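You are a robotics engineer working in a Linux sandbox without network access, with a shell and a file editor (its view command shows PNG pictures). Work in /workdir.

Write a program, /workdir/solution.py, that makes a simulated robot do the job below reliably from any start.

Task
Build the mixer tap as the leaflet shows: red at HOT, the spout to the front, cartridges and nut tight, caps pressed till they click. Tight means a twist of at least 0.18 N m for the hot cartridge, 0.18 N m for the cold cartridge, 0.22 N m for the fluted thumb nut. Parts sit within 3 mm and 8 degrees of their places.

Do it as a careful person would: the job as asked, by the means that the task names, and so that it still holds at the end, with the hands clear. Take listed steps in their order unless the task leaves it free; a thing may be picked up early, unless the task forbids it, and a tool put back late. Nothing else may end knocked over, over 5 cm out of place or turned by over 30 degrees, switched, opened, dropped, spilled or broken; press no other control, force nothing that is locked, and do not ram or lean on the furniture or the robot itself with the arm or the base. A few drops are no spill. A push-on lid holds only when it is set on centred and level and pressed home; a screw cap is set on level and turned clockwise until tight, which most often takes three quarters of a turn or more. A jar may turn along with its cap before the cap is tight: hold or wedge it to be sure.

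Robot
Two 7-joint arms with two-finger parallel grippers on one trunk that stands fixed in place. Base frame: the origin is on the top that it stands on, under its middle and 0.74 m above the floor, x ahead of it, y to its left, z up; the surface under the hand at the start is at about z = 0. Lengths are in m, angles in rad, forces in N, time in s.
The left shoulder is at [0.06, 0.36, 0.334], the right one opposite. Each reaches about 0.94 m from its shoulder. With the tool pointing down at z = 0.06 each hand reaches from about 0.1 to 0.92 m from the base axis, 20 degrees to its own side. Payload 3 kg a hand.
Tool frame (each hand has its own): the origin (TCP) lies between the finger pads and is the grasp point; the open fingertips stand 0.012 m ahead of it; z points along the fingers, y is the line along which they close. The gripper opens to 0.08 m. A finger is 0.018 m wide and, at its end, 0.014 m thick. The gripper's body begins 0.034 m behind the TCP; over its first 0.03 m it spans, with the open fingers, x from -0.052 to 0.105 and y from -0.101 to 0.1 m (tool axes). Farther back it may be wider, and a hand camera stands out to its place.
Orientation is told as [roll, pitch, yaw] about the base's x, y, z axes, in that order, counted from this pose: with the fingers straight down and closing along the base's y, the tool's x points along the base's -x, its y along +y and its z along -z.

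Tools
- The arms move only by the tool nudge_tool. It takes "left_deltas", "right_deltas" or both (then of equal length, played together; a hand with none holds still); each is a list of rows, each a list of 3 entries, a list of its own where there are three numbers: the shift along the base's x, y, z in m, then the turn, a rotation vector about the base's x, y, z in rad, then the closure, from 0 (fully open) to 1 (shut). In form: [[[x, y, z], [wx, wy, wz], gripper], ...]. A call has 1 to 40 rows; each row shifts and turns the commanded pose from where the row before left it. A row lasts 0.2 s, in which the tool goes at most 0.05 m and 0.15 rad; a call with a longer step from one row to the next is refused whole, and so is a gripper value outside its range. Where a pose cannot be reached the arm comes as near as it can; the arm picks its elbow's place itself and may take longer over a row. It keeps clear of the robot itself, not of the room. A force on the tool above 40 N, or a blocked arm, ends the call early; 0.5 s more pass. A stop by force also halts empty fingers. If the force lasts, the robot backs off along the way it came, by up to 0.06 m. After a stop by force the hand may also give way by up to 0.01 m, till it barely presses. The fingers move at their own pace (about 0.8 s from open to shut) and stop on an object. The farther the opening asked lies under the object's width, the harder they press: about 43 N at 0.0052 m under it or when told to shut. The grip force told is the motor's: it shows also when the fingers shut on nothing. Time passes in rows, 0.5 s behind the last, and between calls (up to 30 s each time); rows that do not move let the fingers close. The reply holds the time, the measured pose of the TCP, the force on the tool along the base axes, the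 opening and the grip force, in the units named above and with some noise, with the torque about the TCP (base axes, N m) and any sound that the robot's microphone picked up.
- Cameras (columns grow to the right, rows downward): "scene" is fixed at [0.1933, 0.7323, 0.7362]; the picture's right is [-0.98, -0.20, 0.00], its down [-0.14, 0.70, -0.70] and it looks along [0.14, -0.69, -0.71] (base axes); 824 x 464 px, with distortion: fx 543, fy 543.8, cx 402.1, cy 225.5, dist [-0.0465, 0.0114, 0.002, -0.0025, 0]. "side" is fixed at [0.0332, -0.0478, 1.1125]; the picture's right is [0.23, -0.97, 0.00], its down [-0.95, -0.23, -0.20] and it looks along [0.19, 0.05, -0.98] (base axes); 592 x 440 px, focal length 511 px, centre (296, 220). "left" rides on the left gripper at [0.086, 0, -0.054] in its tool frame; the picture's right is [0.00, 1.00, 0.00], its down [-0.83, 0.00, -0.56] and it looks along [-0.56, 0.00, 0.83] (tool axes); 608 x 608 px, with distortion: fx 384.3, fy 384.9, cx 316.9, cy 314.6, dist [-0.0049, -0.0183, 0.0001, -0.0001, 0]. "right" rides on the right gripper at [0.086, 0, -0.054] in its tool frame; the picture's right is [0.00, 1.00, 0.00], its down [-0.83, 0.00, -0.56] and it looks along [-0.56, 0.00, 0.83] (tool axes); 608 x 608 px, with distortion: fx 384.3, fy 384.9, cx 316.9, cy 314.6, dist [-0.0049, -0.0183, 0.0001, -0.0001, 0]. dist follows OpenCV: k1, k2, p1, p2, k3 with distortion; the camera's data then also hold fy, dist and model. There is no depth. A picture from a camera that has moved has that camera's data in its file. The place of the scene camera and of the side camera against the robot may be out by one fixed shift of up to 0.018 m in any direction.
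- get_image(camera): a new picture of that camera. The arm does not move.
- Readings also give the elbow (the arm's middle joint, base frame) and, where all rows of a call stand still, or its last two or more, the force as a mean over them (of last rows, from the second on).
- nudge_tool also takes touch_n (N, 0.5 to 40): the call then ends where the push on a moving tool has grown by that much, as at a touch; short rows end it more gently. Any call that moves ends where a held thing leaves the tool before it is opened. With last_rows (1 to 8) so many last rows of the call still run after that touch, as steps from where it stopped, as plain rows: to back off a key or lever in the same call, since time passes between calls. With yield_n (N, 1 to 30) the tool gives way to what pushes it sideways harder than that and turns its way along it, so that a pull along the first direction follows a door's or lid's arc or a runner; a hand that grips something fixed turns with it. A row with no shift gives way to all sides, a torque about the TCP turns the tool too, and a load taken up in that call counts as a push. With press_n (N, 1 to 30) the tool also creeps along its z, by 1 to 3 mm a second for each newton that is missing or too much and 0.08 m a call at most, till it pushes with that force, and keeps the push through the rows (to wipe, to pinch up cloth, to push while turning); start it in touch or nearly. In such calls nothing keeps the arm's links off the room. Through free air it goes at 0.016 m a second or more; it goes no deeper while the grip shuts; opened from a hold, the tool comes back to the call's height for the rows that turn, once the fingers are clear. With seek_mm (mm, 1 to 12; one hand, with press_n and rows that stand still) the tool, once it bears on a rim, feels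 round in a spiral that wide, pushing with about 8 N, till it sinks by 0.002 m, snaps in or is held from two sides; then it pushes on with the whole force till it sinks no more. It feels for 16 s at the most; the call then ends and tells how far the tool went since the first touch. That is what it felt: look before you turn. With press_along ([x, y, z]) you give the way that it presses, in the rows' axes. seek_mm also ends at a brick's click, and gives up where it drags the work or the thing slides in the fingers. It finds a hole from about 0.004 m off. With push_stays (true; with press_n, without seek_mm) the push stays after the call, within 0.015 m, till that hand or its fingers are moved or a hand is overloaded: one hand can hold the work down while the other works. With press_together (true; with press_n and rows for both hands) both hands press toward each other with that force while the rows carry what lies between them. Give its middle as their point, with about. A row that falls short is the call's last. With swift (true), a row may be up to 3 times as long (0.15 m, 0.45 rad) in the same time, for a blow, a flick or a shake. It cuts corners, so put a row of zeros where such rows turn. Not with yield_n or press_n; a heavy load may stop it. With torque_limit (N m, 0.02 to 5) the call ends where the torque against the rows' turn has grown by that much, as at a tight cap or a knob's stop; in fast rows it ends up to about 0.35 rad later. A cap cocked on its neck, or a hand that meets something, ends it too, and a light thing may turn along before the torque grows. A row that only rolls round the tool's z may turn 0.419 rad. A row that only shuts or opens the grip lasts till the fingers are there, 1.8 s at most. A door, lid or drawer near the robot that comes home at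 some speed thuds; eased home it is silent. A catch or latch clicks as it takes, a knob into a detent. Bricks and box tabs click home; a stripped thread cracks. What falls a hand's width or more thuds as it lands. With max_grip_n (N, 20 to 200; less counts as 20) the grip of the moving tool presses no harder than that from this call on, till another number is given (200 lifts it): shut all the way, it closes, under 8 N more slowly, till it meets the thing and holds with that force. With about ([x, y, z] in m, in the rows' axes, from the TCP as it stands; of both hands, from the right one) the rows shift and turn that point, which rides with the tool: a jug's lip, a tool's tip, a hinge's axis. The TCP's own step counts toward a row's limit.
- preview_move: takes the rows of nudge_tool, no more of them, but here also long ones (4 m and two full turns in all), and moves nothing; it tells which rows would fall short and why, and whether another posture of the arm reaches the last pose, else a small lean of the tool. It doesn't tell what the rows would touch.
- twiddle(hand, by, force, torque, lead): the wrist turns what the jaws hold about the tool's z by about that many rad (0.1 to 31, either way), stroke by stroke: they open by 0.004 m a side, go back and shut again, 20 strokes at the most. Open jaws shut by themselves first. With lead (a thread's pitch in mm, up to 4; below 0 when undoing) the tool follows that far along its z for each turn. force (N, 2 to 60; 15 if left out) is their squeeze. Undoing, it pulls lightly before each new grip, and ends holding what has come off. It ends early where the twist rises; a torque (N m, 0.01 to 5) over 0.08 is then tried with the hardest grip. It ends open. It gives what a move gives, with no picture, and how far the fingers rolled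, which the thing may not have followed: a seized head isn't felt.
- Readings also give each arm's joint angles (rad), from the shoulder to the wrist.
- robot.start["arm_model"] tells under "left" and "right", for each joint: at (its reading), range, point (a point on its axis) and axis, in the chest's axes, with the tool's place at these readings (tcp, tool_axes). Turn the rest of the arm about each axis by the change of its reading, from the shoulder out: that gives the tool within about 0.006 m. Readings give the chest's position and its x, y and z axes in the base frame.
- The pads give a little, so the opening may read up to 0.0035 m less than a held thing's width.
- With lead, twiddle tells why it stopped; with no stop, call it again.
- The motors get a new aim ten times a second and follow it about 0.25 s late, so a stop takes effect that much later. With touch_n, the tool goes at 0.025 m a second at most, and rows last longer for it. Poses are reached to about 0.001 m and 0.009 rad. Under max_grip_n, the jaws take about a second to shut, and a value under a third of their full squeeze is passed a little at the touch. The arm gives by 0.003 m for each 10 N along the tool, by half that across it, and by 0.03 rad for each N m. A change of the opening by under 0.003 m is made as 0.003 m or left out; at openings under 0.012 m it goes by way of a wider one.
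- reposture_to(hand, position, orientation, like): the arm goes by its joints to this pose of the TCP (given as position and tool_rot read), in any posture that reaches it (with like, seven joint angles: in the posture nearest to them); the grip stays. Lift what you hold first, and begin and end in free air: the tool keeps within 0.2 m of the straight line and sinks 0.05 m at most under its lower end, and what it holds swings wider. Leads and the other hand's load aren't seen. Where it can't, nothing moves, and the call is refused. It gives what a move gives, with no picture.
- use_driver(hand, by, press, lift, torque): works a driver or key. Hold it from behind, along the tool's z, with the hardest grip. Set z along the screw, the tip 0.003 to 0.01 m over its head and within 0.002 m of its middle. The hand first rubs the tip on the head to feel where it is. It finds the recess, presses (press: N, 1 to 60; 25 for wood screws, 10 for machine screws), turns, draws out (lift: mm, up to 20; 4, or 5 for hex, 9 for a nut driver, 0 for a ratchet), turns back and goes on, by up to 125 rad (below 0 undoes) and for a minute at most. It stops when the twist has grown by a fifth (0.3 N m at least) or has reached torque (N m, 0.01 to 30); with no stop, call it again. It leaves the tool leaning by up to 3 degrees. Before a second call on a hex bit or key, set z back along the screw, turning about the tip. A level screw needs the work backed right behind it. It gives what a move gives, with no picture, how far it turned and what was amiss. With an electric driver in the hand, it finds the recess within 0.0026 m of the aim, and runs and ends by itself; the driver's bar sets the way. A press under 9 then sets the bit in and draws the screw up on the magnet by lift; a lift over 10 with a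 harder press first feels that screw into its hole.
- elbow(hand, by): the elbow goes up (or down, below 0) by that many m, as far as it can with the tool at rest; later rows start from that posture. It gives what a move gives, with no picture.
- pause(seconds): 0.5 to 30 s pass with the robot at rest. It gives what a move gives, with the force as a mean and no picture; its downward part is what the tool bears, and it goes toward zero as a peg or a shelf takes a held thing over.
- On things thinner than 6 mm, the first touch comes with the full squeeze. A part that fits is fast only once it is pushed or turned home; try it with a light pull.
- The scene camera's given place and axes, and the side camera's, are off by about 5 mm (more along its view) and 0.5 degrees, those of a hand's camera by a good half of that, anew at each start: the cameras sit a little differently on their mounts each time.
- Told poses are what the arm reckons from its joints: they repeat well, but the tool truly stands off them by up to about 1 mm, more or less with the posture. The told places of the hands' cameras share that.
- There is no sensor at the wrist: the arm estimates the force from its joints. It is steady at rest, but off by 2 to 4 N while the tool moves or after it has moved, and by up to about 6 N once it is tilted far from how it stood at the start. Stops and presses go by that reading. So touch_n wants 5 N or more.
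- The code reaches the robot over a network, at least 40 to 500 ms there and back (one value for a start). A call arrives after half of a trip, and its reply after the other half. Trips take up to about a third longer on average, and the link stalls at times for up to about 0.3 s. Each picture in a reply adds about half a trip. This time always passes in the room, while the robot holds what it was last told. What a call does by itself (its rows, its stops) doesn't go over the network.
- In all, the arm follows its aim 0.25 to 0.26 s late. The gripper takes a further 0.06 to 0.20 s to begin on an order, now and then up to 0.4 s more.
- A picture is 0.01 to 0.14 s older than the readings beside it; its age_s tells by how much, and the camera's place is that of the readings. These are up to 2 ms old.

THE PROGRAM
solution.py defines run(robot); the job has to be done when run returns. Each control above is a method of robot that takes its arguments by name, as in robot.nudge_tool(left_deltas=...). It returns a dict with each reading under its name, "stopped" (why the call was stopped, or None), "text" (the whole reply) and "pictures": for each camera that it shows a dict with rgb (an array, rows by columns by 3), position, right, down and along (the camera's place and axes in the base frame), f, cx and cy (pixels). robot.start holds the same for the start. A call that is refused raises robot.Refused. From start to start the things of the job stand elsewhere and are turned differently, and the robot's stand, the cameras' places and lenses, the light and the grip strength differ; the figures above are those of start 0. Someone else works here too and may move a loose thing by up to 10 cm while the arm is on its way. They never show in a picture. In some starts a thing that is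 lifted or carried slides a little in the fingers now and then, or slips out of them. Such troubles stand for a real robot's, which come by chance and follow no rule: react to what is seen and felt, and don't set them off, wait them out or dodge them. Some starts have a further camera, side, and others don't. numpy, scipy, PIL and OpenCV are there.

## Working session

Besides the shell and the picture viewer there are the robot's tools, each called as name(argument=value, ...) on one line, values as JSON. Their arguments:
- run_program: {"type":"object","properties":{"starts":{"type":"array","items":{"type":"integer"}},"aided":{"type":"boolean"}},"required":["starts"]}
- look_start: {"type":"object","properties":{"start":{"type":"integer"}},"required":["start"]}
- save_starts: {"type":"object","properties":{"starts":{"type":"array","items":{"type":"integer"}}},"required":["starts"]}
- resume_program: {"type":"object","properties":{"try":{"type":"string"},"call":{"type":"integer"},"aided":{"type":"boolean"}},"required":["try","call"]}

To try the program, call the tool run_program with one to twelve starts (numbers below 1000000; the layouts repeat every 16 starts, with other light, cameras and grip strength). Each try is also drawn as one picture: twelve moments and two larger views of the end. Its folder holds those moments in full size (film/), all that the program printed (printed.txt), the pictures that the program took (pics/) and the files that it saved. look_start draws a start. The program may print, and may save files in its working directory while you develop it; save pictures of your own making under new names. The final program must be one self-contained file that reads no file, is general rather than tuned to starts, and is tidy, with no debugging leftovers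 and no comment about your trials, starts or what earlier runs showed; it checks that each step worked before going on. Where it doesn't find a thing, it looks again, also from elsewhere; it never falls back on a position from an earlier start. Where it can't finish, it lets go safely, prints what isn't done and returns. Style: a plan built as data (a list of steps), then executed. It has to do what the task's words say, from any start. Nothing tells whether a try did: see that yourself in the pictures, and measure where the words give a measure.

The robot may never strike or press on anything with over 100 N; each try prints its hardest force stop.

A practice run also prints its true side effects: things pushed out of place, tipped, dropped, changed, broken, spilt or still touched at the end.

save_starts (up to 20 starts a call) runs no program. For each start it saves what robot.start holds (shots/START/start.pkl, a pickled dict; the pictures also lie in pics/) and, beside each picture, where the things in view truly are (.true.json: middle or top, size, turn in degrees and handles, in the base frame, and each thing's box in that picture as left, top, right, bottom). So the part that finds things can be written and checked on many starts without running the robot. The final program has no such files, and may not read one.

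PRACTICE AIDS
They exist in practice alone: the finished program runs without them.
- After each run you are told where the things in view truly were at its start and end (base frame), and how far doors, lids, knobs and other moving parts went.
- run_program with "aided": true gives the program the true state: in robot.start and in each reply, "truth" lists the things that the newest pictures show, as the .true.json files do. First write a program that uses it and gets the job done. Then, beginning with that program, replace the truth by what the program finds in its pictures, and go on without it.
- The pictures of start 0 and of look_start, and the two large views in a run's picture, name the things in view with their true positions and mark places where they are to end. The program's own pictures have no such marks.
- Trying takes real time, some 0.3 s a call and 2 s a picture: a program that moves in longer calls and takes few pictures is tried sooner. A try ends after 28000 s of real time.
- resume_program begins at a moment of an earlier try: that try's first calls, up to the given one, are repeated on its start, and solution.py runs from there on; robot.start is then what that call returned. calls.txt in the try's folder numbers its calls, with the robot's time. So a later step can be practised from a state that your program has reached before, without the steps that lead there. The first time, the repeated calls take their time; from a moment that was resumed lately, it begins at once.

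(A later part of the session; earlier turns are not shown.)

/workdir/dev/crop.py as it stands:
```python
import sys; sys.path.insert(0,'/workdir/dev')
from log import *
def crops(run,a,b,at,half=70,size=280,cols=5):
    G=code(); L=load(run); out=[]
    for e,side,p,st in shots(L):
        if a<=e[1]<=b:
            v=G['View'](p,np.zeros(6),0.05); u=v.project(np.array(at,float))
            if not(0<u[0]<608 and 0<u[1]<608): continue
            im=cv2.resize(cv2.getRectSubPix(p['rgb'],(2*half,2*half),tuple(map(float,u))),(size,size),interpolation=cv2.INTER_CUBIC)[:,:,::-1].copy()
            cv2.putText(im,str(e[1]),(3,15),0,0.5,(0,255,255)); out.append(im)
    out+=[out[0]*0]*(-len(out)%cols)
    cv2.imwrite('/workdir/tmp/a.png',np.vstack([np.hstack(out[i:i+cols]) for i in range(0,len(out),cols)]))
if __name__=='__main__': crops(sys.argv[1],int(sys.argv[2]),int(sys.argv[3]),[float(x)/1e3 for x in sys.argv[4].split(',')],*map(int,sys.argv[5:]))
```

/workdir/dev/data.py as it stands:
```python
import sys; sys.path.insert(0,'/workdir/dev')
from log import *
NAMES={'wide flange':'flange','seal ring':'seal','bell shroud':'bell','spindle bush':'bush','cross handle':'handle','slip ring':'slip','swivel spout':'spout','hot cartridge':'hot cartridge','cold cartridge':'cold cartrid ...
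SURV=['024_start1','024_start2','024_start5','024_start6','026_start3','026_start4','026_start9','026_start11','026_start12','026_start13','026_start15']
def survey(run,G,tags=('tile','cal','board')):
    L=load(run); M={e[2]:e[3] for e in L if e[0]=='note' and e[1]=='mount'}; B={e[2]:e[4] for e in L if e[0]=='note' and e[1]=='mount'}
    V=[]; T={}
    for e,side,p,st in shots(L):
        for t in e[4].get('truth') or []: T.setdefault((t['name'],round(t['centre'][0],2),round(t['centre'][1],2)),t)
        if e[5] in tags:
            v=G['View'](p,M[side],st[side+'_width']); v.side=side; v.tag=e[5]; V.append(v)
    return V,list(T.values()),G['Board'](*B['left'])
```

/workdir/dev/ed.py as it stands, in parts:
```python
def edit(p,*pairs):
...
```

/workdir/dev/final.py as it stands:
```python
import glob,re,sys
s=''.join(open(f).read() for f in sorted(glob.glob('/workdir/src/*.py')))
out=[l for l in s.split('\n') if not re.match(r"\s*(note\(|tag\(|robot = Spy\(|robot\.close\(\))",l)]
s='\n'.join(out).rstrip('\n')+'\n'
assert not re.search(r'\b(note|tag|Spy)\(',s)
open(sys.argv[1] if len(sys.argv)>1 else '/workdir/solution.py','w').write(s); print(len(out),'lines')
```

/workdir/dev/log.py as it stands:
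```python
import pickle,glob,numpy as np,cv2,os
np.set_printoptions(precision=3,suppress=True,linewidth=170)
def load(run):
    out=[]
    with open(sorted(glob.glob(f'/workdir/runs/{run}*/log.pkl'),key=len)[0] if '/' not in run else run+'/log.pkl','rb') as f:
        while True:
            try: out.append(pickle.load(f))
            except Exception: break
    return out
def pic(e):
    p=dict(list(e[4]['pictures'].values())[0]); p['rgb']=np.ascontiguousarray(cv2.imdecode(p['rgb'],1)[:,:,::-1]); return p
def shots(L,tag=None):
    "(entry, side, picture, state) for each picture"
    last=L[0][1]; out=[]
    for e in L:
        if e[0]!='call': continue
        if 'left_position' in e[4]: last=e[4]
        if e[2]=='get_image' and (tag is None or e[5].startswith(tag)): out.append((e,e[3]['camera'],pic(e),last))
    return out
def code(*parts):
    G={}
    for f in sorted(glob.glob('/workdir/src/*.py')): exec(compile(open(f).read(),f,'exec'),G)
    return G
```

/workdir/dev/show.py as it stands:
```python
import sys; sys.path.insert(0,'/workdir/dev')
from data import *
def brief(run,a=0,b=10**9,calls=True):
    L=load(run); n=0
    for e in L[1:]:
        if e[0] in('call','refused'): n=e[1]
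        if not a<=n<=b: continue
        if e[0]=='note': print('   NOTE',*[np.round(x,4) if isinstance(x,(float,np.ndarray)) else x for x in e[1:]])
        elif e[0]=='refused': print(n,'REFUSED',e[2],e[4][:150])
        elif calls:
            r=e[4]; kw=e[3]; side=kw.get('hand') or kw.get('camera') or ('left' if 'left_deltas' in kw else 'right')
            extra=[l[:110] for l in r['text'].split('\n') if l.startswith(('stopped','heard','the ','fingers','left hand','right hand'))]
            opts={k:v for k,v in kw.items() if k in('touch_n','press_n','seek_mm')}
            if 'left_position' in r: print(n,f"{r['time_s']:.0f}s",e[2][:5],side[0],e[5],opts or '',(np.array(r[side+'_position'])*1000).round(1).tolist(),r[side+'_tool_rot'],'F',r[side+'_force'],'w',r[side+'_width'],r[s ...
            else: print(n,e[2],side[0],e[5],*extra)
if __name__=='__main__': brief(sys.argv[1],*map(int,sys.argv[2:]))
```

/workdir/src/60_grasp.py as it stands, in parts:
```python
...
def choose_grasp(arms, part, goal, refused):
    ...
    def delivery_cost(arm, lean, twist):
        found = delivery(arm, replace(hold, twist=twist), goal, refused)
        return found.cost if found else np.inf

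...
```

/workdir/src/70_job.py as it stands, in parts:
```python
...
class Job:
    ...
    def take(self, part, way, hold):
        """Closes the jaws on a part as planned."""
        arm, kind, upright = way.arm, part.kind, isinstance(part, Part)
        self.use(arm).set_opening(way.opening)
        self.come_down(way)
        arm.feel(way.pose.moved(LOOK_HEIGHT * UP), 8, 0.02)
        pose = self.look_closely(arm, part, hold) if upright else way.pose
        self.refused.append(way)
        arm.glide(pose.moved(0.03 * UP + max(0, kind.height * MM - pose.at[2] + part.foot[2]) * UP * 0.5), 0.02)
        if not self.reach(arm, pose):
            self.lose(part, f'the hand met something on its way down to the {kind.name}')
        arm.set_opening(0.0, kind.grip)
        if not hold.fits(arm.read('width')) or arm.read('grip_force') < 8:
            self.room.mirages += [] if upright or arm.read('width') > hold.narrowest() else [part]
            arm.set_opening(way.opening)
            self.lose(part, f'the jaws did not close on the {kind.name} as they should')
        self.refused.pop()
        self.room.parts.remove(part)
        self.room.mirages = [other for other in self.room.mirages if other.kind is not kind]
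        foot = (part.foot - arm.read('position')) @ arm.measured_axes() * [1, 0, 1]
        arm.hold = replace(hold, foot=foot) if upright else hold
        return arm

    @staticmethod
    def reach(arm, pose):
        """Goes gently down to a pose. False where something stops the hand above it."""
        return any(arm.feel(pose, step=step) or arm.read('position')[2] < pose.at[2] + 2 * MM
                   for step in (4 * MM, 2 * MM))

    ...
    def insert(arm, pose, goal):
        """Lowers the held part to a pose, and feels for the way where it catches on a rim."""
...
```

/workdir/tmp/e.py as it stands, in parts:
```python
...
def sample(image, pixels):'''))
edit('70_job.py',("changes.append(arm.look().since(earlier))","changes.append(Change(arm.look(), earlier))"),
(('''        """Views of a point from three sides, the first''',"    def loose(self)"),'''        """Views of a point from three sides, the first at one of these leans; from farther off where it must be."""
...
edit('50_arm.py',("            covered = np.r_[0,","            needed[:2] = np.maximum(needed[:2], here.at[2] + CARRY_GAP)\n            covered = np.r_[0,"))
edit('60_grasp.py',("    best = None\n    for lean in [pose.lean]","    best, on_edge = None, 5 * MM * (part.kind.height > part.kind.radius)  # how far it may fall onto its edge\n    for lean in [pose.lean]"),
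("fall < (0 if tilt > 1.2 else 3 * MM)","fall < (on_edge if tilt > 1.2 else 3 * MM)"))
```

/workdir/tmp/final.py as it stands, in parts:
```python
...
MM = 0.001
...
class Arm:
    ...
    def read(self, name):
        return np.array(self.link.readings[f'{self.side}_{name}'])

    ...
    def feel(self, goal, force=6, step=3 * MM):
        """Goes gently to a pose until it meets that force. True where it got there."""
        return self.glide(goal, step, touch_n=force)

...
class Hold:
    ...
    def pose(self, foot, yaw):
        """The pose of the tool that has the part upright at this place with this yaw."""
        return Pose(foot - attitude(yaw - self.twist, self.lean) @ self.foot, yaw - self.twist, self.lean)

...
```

```bash
cd /workdir; export OMP_NUM_THREADS=1; python dev/notes.py 053_start60 | cut -c1-170 | sed -n '/drop bell/,/in bush/p' | head -70; echo ------; python dev/show.py 053_start57 | grep -n -B3 -A3 'passed its limit\|above 40\|40 N' | cut -c1-300 | head -30; echo -----; python dev/notes.py 053_start61 | cut -c1-170 | sed -n '/drop bell/,+3p'
```

```text
267 drop bell 15 18
268 TROUBLE the bell slipped out of the left hand
281 sift bell 0.50>0.39 [364, 194, 56] t63 | true [369, 347, 56] t0
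287 sift bell 0.49>0.39 [371, 238, 48] t38 | true [369, 347, 56] t0
293 sift bell 0.47>0.43 [341, 299, 38] t93 | true [369, 347, 56] t0
299 sift bell 0.51>0.43 [369, 195, 47] t90 | true [369, 347, 56] t0
305 sift bell 0.47>0.41 [379, 230, 40] t82 | true [369, 347, 56] t0
311 sift bell 0.44>0.37 [349, 211, 84] t90 | true [369, 347, 56] t0
317 felt bell None
344   new 0.21
344 sift bell 0.45>0.89 [289, -72, 20] t90 | true [288, -72, 20] t90
344 plan bell right [286, -73, 20] yaw 0.5 lean -0.35 ASIDE
351 TROUBLE the hand met something on its way down to the bell
365 sift bell 0.83>0.68 [289, -72, 20] t90 | true [288, -72, 20] t90
371 sift bell 0.83>0.68 [289, -72, 20] t90 | true [288, -72, 20] t90
377 sift bell 0.60>0.68 [290, -72, 20] t90 | true [288, -72, 20] t90
402   new 0.20
402 sift bell 0.44>0.89 [289, -72, 20] t90 | true [288, -72, 20] t90
402 plan bell right [286, -74, 19] yaw 0.5 lean -0.2 ASIDE
409 TROUBLE the hand met something on its way down to the bell
423 sift bell 0.80>0.68 [289, -72, 20] t90 | true [288, -72, 20] t90
429 sift bell 0.57>0.68 [290, -71, 20] t90 | true [288, -72, 20] t90
435 sift bell 0.86>0.70 [289, -72, 20] t90 | true [288, -72, 20] t90
460   new 0.21
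460 sift bell 0.46>0.90 [289, -72, 20] t90 | true [288, -72, 20] t90
460 plan bell right [286, -74, 20] yaw 0.5 lean 0.0 ASIDE
467 TROUBLE the hand met something on its way down to the bell
481 sift bell 0.77>0.71 [289, -72, 20] t90 | true [288, -72, 20] t90
487 sift bell 0.84>0.69 [289, -72, 20] t90 | true [288, -72, 20] t90
512   new 0.20
512 sift bell 0.44>0.87 [289, -72, 20] t90 | true [288, -72, 20] t90
512 plan bell left [287, -74, 19] yaw 0.5 lean -0.2 ASIDE
520 TROUBLE the hand met something on its way down to the bell
535 sift bell 0.85>0.70 [289, -72, 20] t90 | true [288, -72, 20] t90
541 sift bell 0.84>0.68 [289, -72, 20] t90 | true [288, -72, 20] t90
566   new 0.21
566 sift bell 0.45>0.90 [289, -72, 20] t90 | true [288, -72, 20] t90
566 plan bell left [286, -73, 20] yaw 0.5 lean 0.0 ASIDE
574 TROUBLE the hand met something on its way down to the bell
589 sift bell 0.85>0.70 [289, -71, 20] t90 | true [288, -72, 20] t90
595 sift bell 0.85>0.70 [289, -72, 20] t90 | true [288, -72, 20] t90
620   new 0.20
620 sift bell 0.44>0.89 [289, -71, 20] t90 | true [288, -72, 20] t90
620 plan bell left [285, -73, 21] yaw -2.7 lean 0.65 ASIDE
631 in bell 0.3/0.0
648 sift bell 0.93>0.94 [299, -225, 20] t0 | true [299, -224, 22] t0
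648 plan bell left [299, -225, 41] yaw -2.8 lean 0 
661 in bell 34.0/34.0
666 plan bush left [480, 424, 15] yaw -2.9 lean 0.2 
674 high bush
680 in bush 77.1/77.0
------
405-342 752s nudge l press handle {'touch_n': 14} [369.0, 148.0, 106.0] [0.0, -0.002, -0.791] F [2.2, 0.0, 1.5] w 0.0134 0.1 stopped in row 24 (left hand): the force on the tool changed by as much as was asked; the commanded pose now l
406-   NOTE press handle 0.08 [] 14
407-343 753s nudge l press handle  [369.4, 148.3, 105.1] [0.002, 0.0, -0.791] F [1.7, -1.0, 1.6] w 0.0134 0.0
408:344 755s nudge l press handle {'touch_n': 27} [369.3, 148.1, 103.7] [0.002, 0.0, -0.791] F [3.4, -1.1, 1.1] w 0.0134 0.0 stopped in row 5 (left hand): the force on the tool passed its limit at 40 N (the readings are from after the 
409-   NOTE press handle 0.0777 [] 27
410-345 756s nudge l press handle  [369.2, 148.4, 105.4] [0.002, 0.0, -0.791] F [2.7, -1.4, 0.2] w 0.0134 0.0
411-346 757s nudge l press handle  [368.7, 148.4, 158.4] [0.002, -0.002, -0.791] F [3.0, -0.7, -0.2] w 0.0134 0.0
-----
274 drop bell 19 22
275 TROUBLE the bell slipped out of the left hand
289 sift bell 0.55>0.47 [373, -177, 46] t108 | true [369, -52, 56] t0
295 sift bell 0.54>0.36 [341, -137, 74] t79 | true [369, -52, 56] t0
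```

```bash
cd /workdir && export OMP_NUM_THREADS=1; python dev/show.py 053_start60 344 353 | cut -c1-260; python dev/notes.py 053_start60 | cut -c1-170 | awk '$1>680' | head -70;  python dev/crop.py 053_start60 338 378 289,-72,20 110 300 5
```

```text
344 get_image r tile
   NOTE new bell 0.887 0.21137899 [ 0.289 -0.072  0.02 ]
   NOTE sift bell 0.445 0.887 [ 0.289 -0.072  0.02 ] 90.0 [ 0.307 -0.062  0.02 ] [[-0.     0.465 -0.886]
 [-0.    -0.886 -0.465]
 [-1.     0.     0.   ]]
   NOTE plan bell right {'at': array([ 0.286, -0.073,  0.02 ]), 'yaw': np.float64(0.4830802996926984), 'lean': np.float64(-0.35)} 0.06 1.3627 True
345 765s nudge r tile  [270.6, -47.0, 149.3] [0.003, 0.045, -0.899] F [-1.5, 0.0, 0.7] w 0.06 0.0
346 767s repos r tile  [311.0, -41.6, 159.7] [0.0, -0.349, 0.485] F [-1.9, -0.1, -0.2] w 0.06 0.0
347 preview_move r tile
348 772s nudge r tile {'touch_n': 8} [285.4, -73.5, 75.8] [-0.002, -0.351, 0.484] F [-0.9, -0.2, 0.5] w 0.06 0.0
349 772s nudge r tile  [286.0, -73.2, 71.5] [-0.002, -0.351, 0.484] F [-1.8, -0.3, 0.7] w 0.06 0.1
350 776s nudge r tile {'touch_n': 6} [286.2, -73.5, 22.4] [-0.004, -0.351, 0.484] F [-2.0, -0.4, 0.3] w 0.06 0.1 stopped in row 13 (right hand): the force on the tool changed by as much as was asked; the commanded pose now 
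351 777s nudge r tile {'touch_n': 6} [285.7, -73.2, 22.4] [-0.002, -0.351, 0.484] F [-0.4, 0.3, 0.1] w 0.06 0.0 stopped in row 2 (right hand): the force on the tool changed by as much as was asked; the commanded pose now l
   NOTE trouble set the bell on the cold seat the hand met something on its way down to the bell
   NOTE step set the bell on the cold seat
352 778s nudge r tile  [285.3, -73.3, 75.1] [-0.002, -0.349, 0.482] F [-1.1, -0.5, -0.7] w 0.06 0.0
353 779s nudge r tile  [310.7, -41.9, 160.0] [-0.002, -0.349, 0.484] F [-1.0, 1.0, -1.0] w 0.06 0.1
685 plan bush left [417, 104, 14] yaw -0.5 lean 0 
693 TROUBLE the hand met something on its way down to the bush
699 plan bush left [416, 105, 14] yaw -1.8 lean 0 
711 in bush 76.9/77.0
716 plan handle left [377, 494, 14] yaw -1.0 lean 0 
728 in handle 85.3/85.0
746 plan handle left [223, -88, 14] yaw -0.8 lean 0 
759 in handle 84.9/85.0
776 plan red cap left [309, 553, 15] yaw -5.5 lean 0.2 
786 drop red cap 11 23
787 TROUBLE the red cap slipped out of the left hand
800 sift red cap 1.28>1.27 [403, 442, 5] t0 | true [403, 443, 6] t0
800 plan red cap left [403, 442, 15] yaw -5.9 lean 0.2 
812 in red cap 92.6/93.0
830 plan blue cap right [300, -76, 14] yaw -0.5 lean 0 
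835 pre blue cap [300, -76, 0] [307, -87, 0] face 0.74 | true [370, 348, 98] t0
840 TROUBLE the blue cap slipped out of the right hand
854 sift blue cap 1.25>1.24 [395, 35, 5] t0 | true [370, 348, 98] t0
854 plan blue cap left [395, 35, 14] yaw -7.8 lean 0 
866 in blue cap 92.6/93.0
881 plan slip ring left [174, 493, 38] yaw 0.8 lean 0.92 
890 TROUBLE the left hand cannot bring the slip ring to its place
893 in slip ring 1.2/1.5
901 plan slip ring left [318, 540, 14] yaw -4.7 lean 0 
911 TROUBLE the slip ring slipped out of the left hand
924 sift slip ring 1.38>1.32 [323, 536, 2] t0 
924 plan slip ring left [323, 536, 14] yaw -0.4 lean 0 
936 in slip ring 51.3/50.4
941 plan spout left [239, 296, 37] yaw -0.8 lean 0.65 
952 in spout 46.0/47.1
957 plan slip ring right [203, 16, 36] yaw 1.8 lean 0 
969 in slip ring 78.1/77.0
976 plan nut left [240, 211, 20] yaw -1.8 lean 0.65 
988 in nut 89.6/88.9
1066 gauge nut 0.0006999999999999923
```

View /workdir/tmp/a.png

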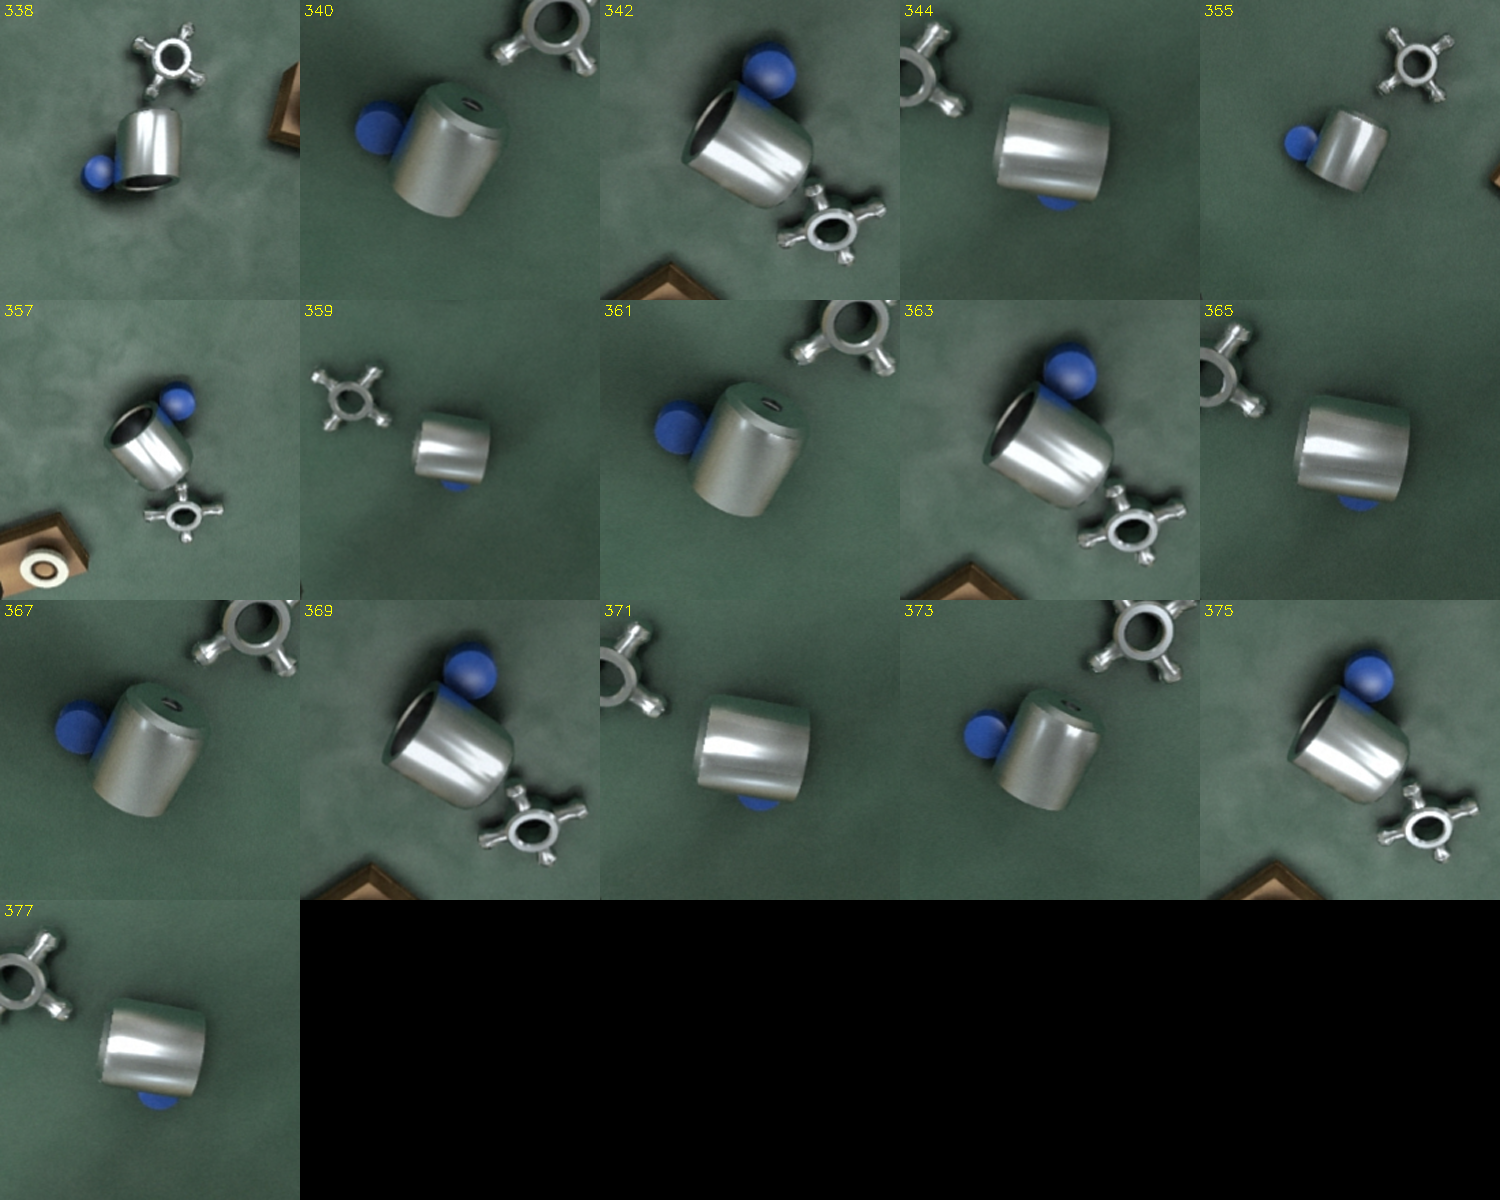

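```bash
cd /workdir && python - <<'E'
import sys; sys.path.insert(0,'dev')
from ed import edit
edit('70_job.py',("""        if not self.reach(arm, pose):
            self.lose""","""        if not self.reach(arm, pose, 2 if upright else max(2, 0.1 * kind.height)):
            self.lose"""),
('''    def reach(arm, pose):
        """Goes gently down to a pose. False where something stops the hand above it."""
        return any(arm.feel(pose, step=step) or arm.read('position')[2] < pose.at[2] + 2 * MM''',
'''    def reach(arm, pose, slack=2):
        """Goes gently down to a pose. False where something stops the hand more than so many mm above it."""
        return any(arm.feel(pose, step=step) or arm.read('position')[2] < pose.at[2] + slack * MM'''))
E
python dev/final.py && cp solution.py tmp/final_B.py && awk 'length>120' solution.py | wc -l; python -m pyflakes solution.py 2>&1 | head; python - <<'E'
import ast,re,collections
s=open('/workdir/solution.py').read(); t=ast.parse(s)
names=[n.name for n in ast.walk(t) if isinstance(n,(ast.FunctionDef,ast.ClassDef))]
names+=[x.id for n in t.body if isinstance(n,ast.Assign) for tt in n.targets for x in ast.walk(tt) if isinstance(x,ast.Name)]
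names+=[a.asname or a.name for n in t.body if isinstance(n,(ast.Import,ast.ImportFrom)) for a in n.names]
names+=[n.target.id for n in ast.walk(t) if isinstance(n,ast.AnnAssign)]
print('unused',[n for n in names if len(re.findall(r'\b'+n+r'\b',s))<2])
for f in ast.walk(t):
    if isinstance(f,ast.FunctionDef):
        st={x.id for x in ast.walk(f) if isinstance(x,ast.Name) and isinstance(x.ctx,ast.Store)}|{a.arg for a in f.args.args}
        ld={x.id for x in ast.walk(f) if isinstance(x,ast.Name) and isinstance(x.ctx,ast.Load)}
        if st-ld-{'_','self'}: print(f.name,st-ld-{'_','self'})
print(re.findall(r'.*(?:open\(|truth|pickle|imwrite|trial run|start \d).*',s))
E
grep -n 'print(' solution.py; sed -n 355,465p solution.py
```

```text
2530 lines
0
python3.13: No module named pyflakes
unused []
delivery_cost {'lean'}
[]
537:    def footprint(self, yaw):
1679:            hold = Hold(kind, foot, lean, twist, across, kind.footprint(twist) @ attitude(0, lean) + foot, by_spokes)
2136:            covered = {yaw: foot + kind.footprint(yaw) for yaw in np.arange(18) * np.pi / 9}
2525:            print(f'While trying to {step}: {trouble}.')
2529:    print(f'Not done: {"; ".join(map(str, PLAN[number:]))}.' if number < len(PLAN) else 'The tap is built.')
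    def lay_out(self, view, z):
        """The view's colours on the level plane at this height, and where it shows that plane."""
        pixels = view.project(self.points(z))
        return sample(view.tones, pixels), sample(view.unhidden, pixels) > 0.99

    def value_at(self, values, xy):
        return sample(values, ((xy - self.xy[0, 0]) / self.step)[..., ::-1])

    def peaks(self, values, apart, count):
        """The highest local maxima above 0, as pairs of a value and a place."""
        found = np.argwhere((values == maximum_filter(values, int(apart / self.step))) & (values > 0))
        found = found[np.argsort(-values[tuple(found.T)])[:count]]
        return [(float(values[i, j]), self.xy[i, j].astype(float)) for i, j in found]


def red(tones):
    return tones[..., 0] - np.maximum(tones[..., 1], tones[..., 2])


def blue(tones):
    return tones[..., 2] - np.maximum(tones[..., 0], tones[..., 1])


def pale(tones):
    return 2 * np.minimum(tones[..., 0], tones[..., 2]) - tones[..., 1]


def dark(tones):
    return -np.maximum(tones[..., 0], tones[..., 1])


def golden(tones):
    return np.minimum(tones[..., 0], tones[..., 1]) - tones[..., 2]


def brown(tones):
    return np.minimum(2 * (tones[..., 0] - tones[..., 1]), 2 * (tones[..., 1] - tones[..., 2]))


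# ---------------------------------------------------------------- the board

@dataclass(frozen=True, eq=False)
class Board:
    xy: np.ndarray
    yaw: float

    def place(self, local):
        return np.asarray(local) @ turn(UP, self.yaw).T + point(self.xy, 0)

    def seat(self, name):
        return self.place(point(SEATS[name], 0))[:2]

    def posts(self):
        """The wood and the plate in strips, and the steps of the seats."""
        posts = [post(self.place([x0, y0, 0]), radius, top, self.place([x1, y1, 0]))
                 for x0, y0, x1, y1, radius, top in np.multiply(BOARD_STRIPS, MM)]
        return posts + [post(self.seat(seat), radius * MM, top * MM)
                        for seat, steps in SEAT_PROFILES.items() for radius, top in steps]


def spot_board(view, near):
    """The board by its red and its blue label, or None."""
    area = Area(near, 0.45, 1.5 * MM)
    tones, _ = area.lay_out(view, LABEL_AT[2])
    redder_than_wood = red(tones) - np.clip(golden(tones), 0, None)
    reds, blues = (cv2.blur(np.clip(tint, 0, None), (7, 7)) for tint in (redder_than_wood, blue(tones)))
    along = LABEL_AT[1] + np.linspace(-0.75, 0.75, 9)[:, None] * LABEL_HALF[1]
    best, board = 0.06, None
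    for _, hot in area.peaks(cv2.blur(reds, (17, 17)), 0.03, 10):
        for _, cold in area.peaks(cv2.blur(blues, (17, 17)), 0.03, 6):
            if abs(norm(hot - cold) - 2 * LABEL_AT[1]) < 0.025:
                way, middle = (hot - cold) / norm(hot - cold), (hot + cold) / 2
                score = min(np.sort(area.value_at(reds, middle + along * way))[2] / 2,
                            np.sort(area.value_at(blues, middle - along * way))[2])
                if score > best:
                    yaw = bearing(way) - np.pi / 2
                    best, board = score, Board(middle - LABEL_AT[0] * heading(yaw), yaw)
    return board


def label_outline(side):
    """Points along the edges of a label, and the outward direction at each."""
    points, outward = [], []
    for across, count in ((0, 14), (1, 6)):
        for sign in (-1, 1):
            edge = np.zeros((count, 3))
            edge[:, across] = sign
            outward.append(edge.copy())
            edge[:, 1 - across] = np.linspace(-0.8, 0.8, count)
            points.append(edge * [*LABEL_HALF, 0] + np.multiply(LABEL_AT, [1, side, 1]))
    return np.vstack(points), np.vstack(outward)


def label_edges(view, board, side, window):
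    """Where a label's edges show near their expected place: points, pixels and edge normals."""
    points, outward = label_outline(side)
    pixels = view.project(board.place(points))
    ahead = view.project(board.place(points + 0.1 * MM * np.cross(UP, outward))) - pixels
    normals = ahead[:, ::-1] * [-1, 1] / (norm(ahead, axis=1)[:, None] + 1e-9)
    normals *= np.sign(np.sum(normals * (view.project(board.place(points + MM * outward)) - pixels), 1))[:, None]
    steps = span(window + 1, 0.25)
    tones = sample(view.tones, pixels[:, None] + normals[:, None] * steps[:, None])
    tint = tones[..., 0] - tones[..., 1] if side > 0 else tones[..., 2] - tones[..., 0]
    fall = tint[:, :-8] - tint[:, 8:]
    near_peak = abs(np.arange(fall.shape[1]) - fall.argmax(1)[:, None]) < 8
    weights = np.clip(fall - 0.6 * fall.max(1)[:, None], 0, None) * near_peak
    offsets = weights @ steps[4:-4] / (weights.sum(1) + 1e-9)
    good = (fall.max(1) > 0.07) & (abs(offsets) < window - 0.3) & view.sees(board.place(points))
    good &= good.mean() > 0.6
    return points[good], (pixels + normals * offsets[:, None])[good], normals[good]
```

```bash
cd /workdir && python - <<'E'
import sys; sys.path.insert(0,'dev')
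from ed import edit
edit('60_grasp.py',("replace(hold, twist=twist)","replace(hold, lean=lean, twist=twist)"))
E
python dev/final.py && python -m py_compile solution.py && cp solution.py tmp/final_B.py && awk 'length>120' solution.py | wc -l; md5sum solution.py
```

```text
2530 lines
0
a23b041e17e54b2e15e5e7b98d68d9c4  solution.py
```

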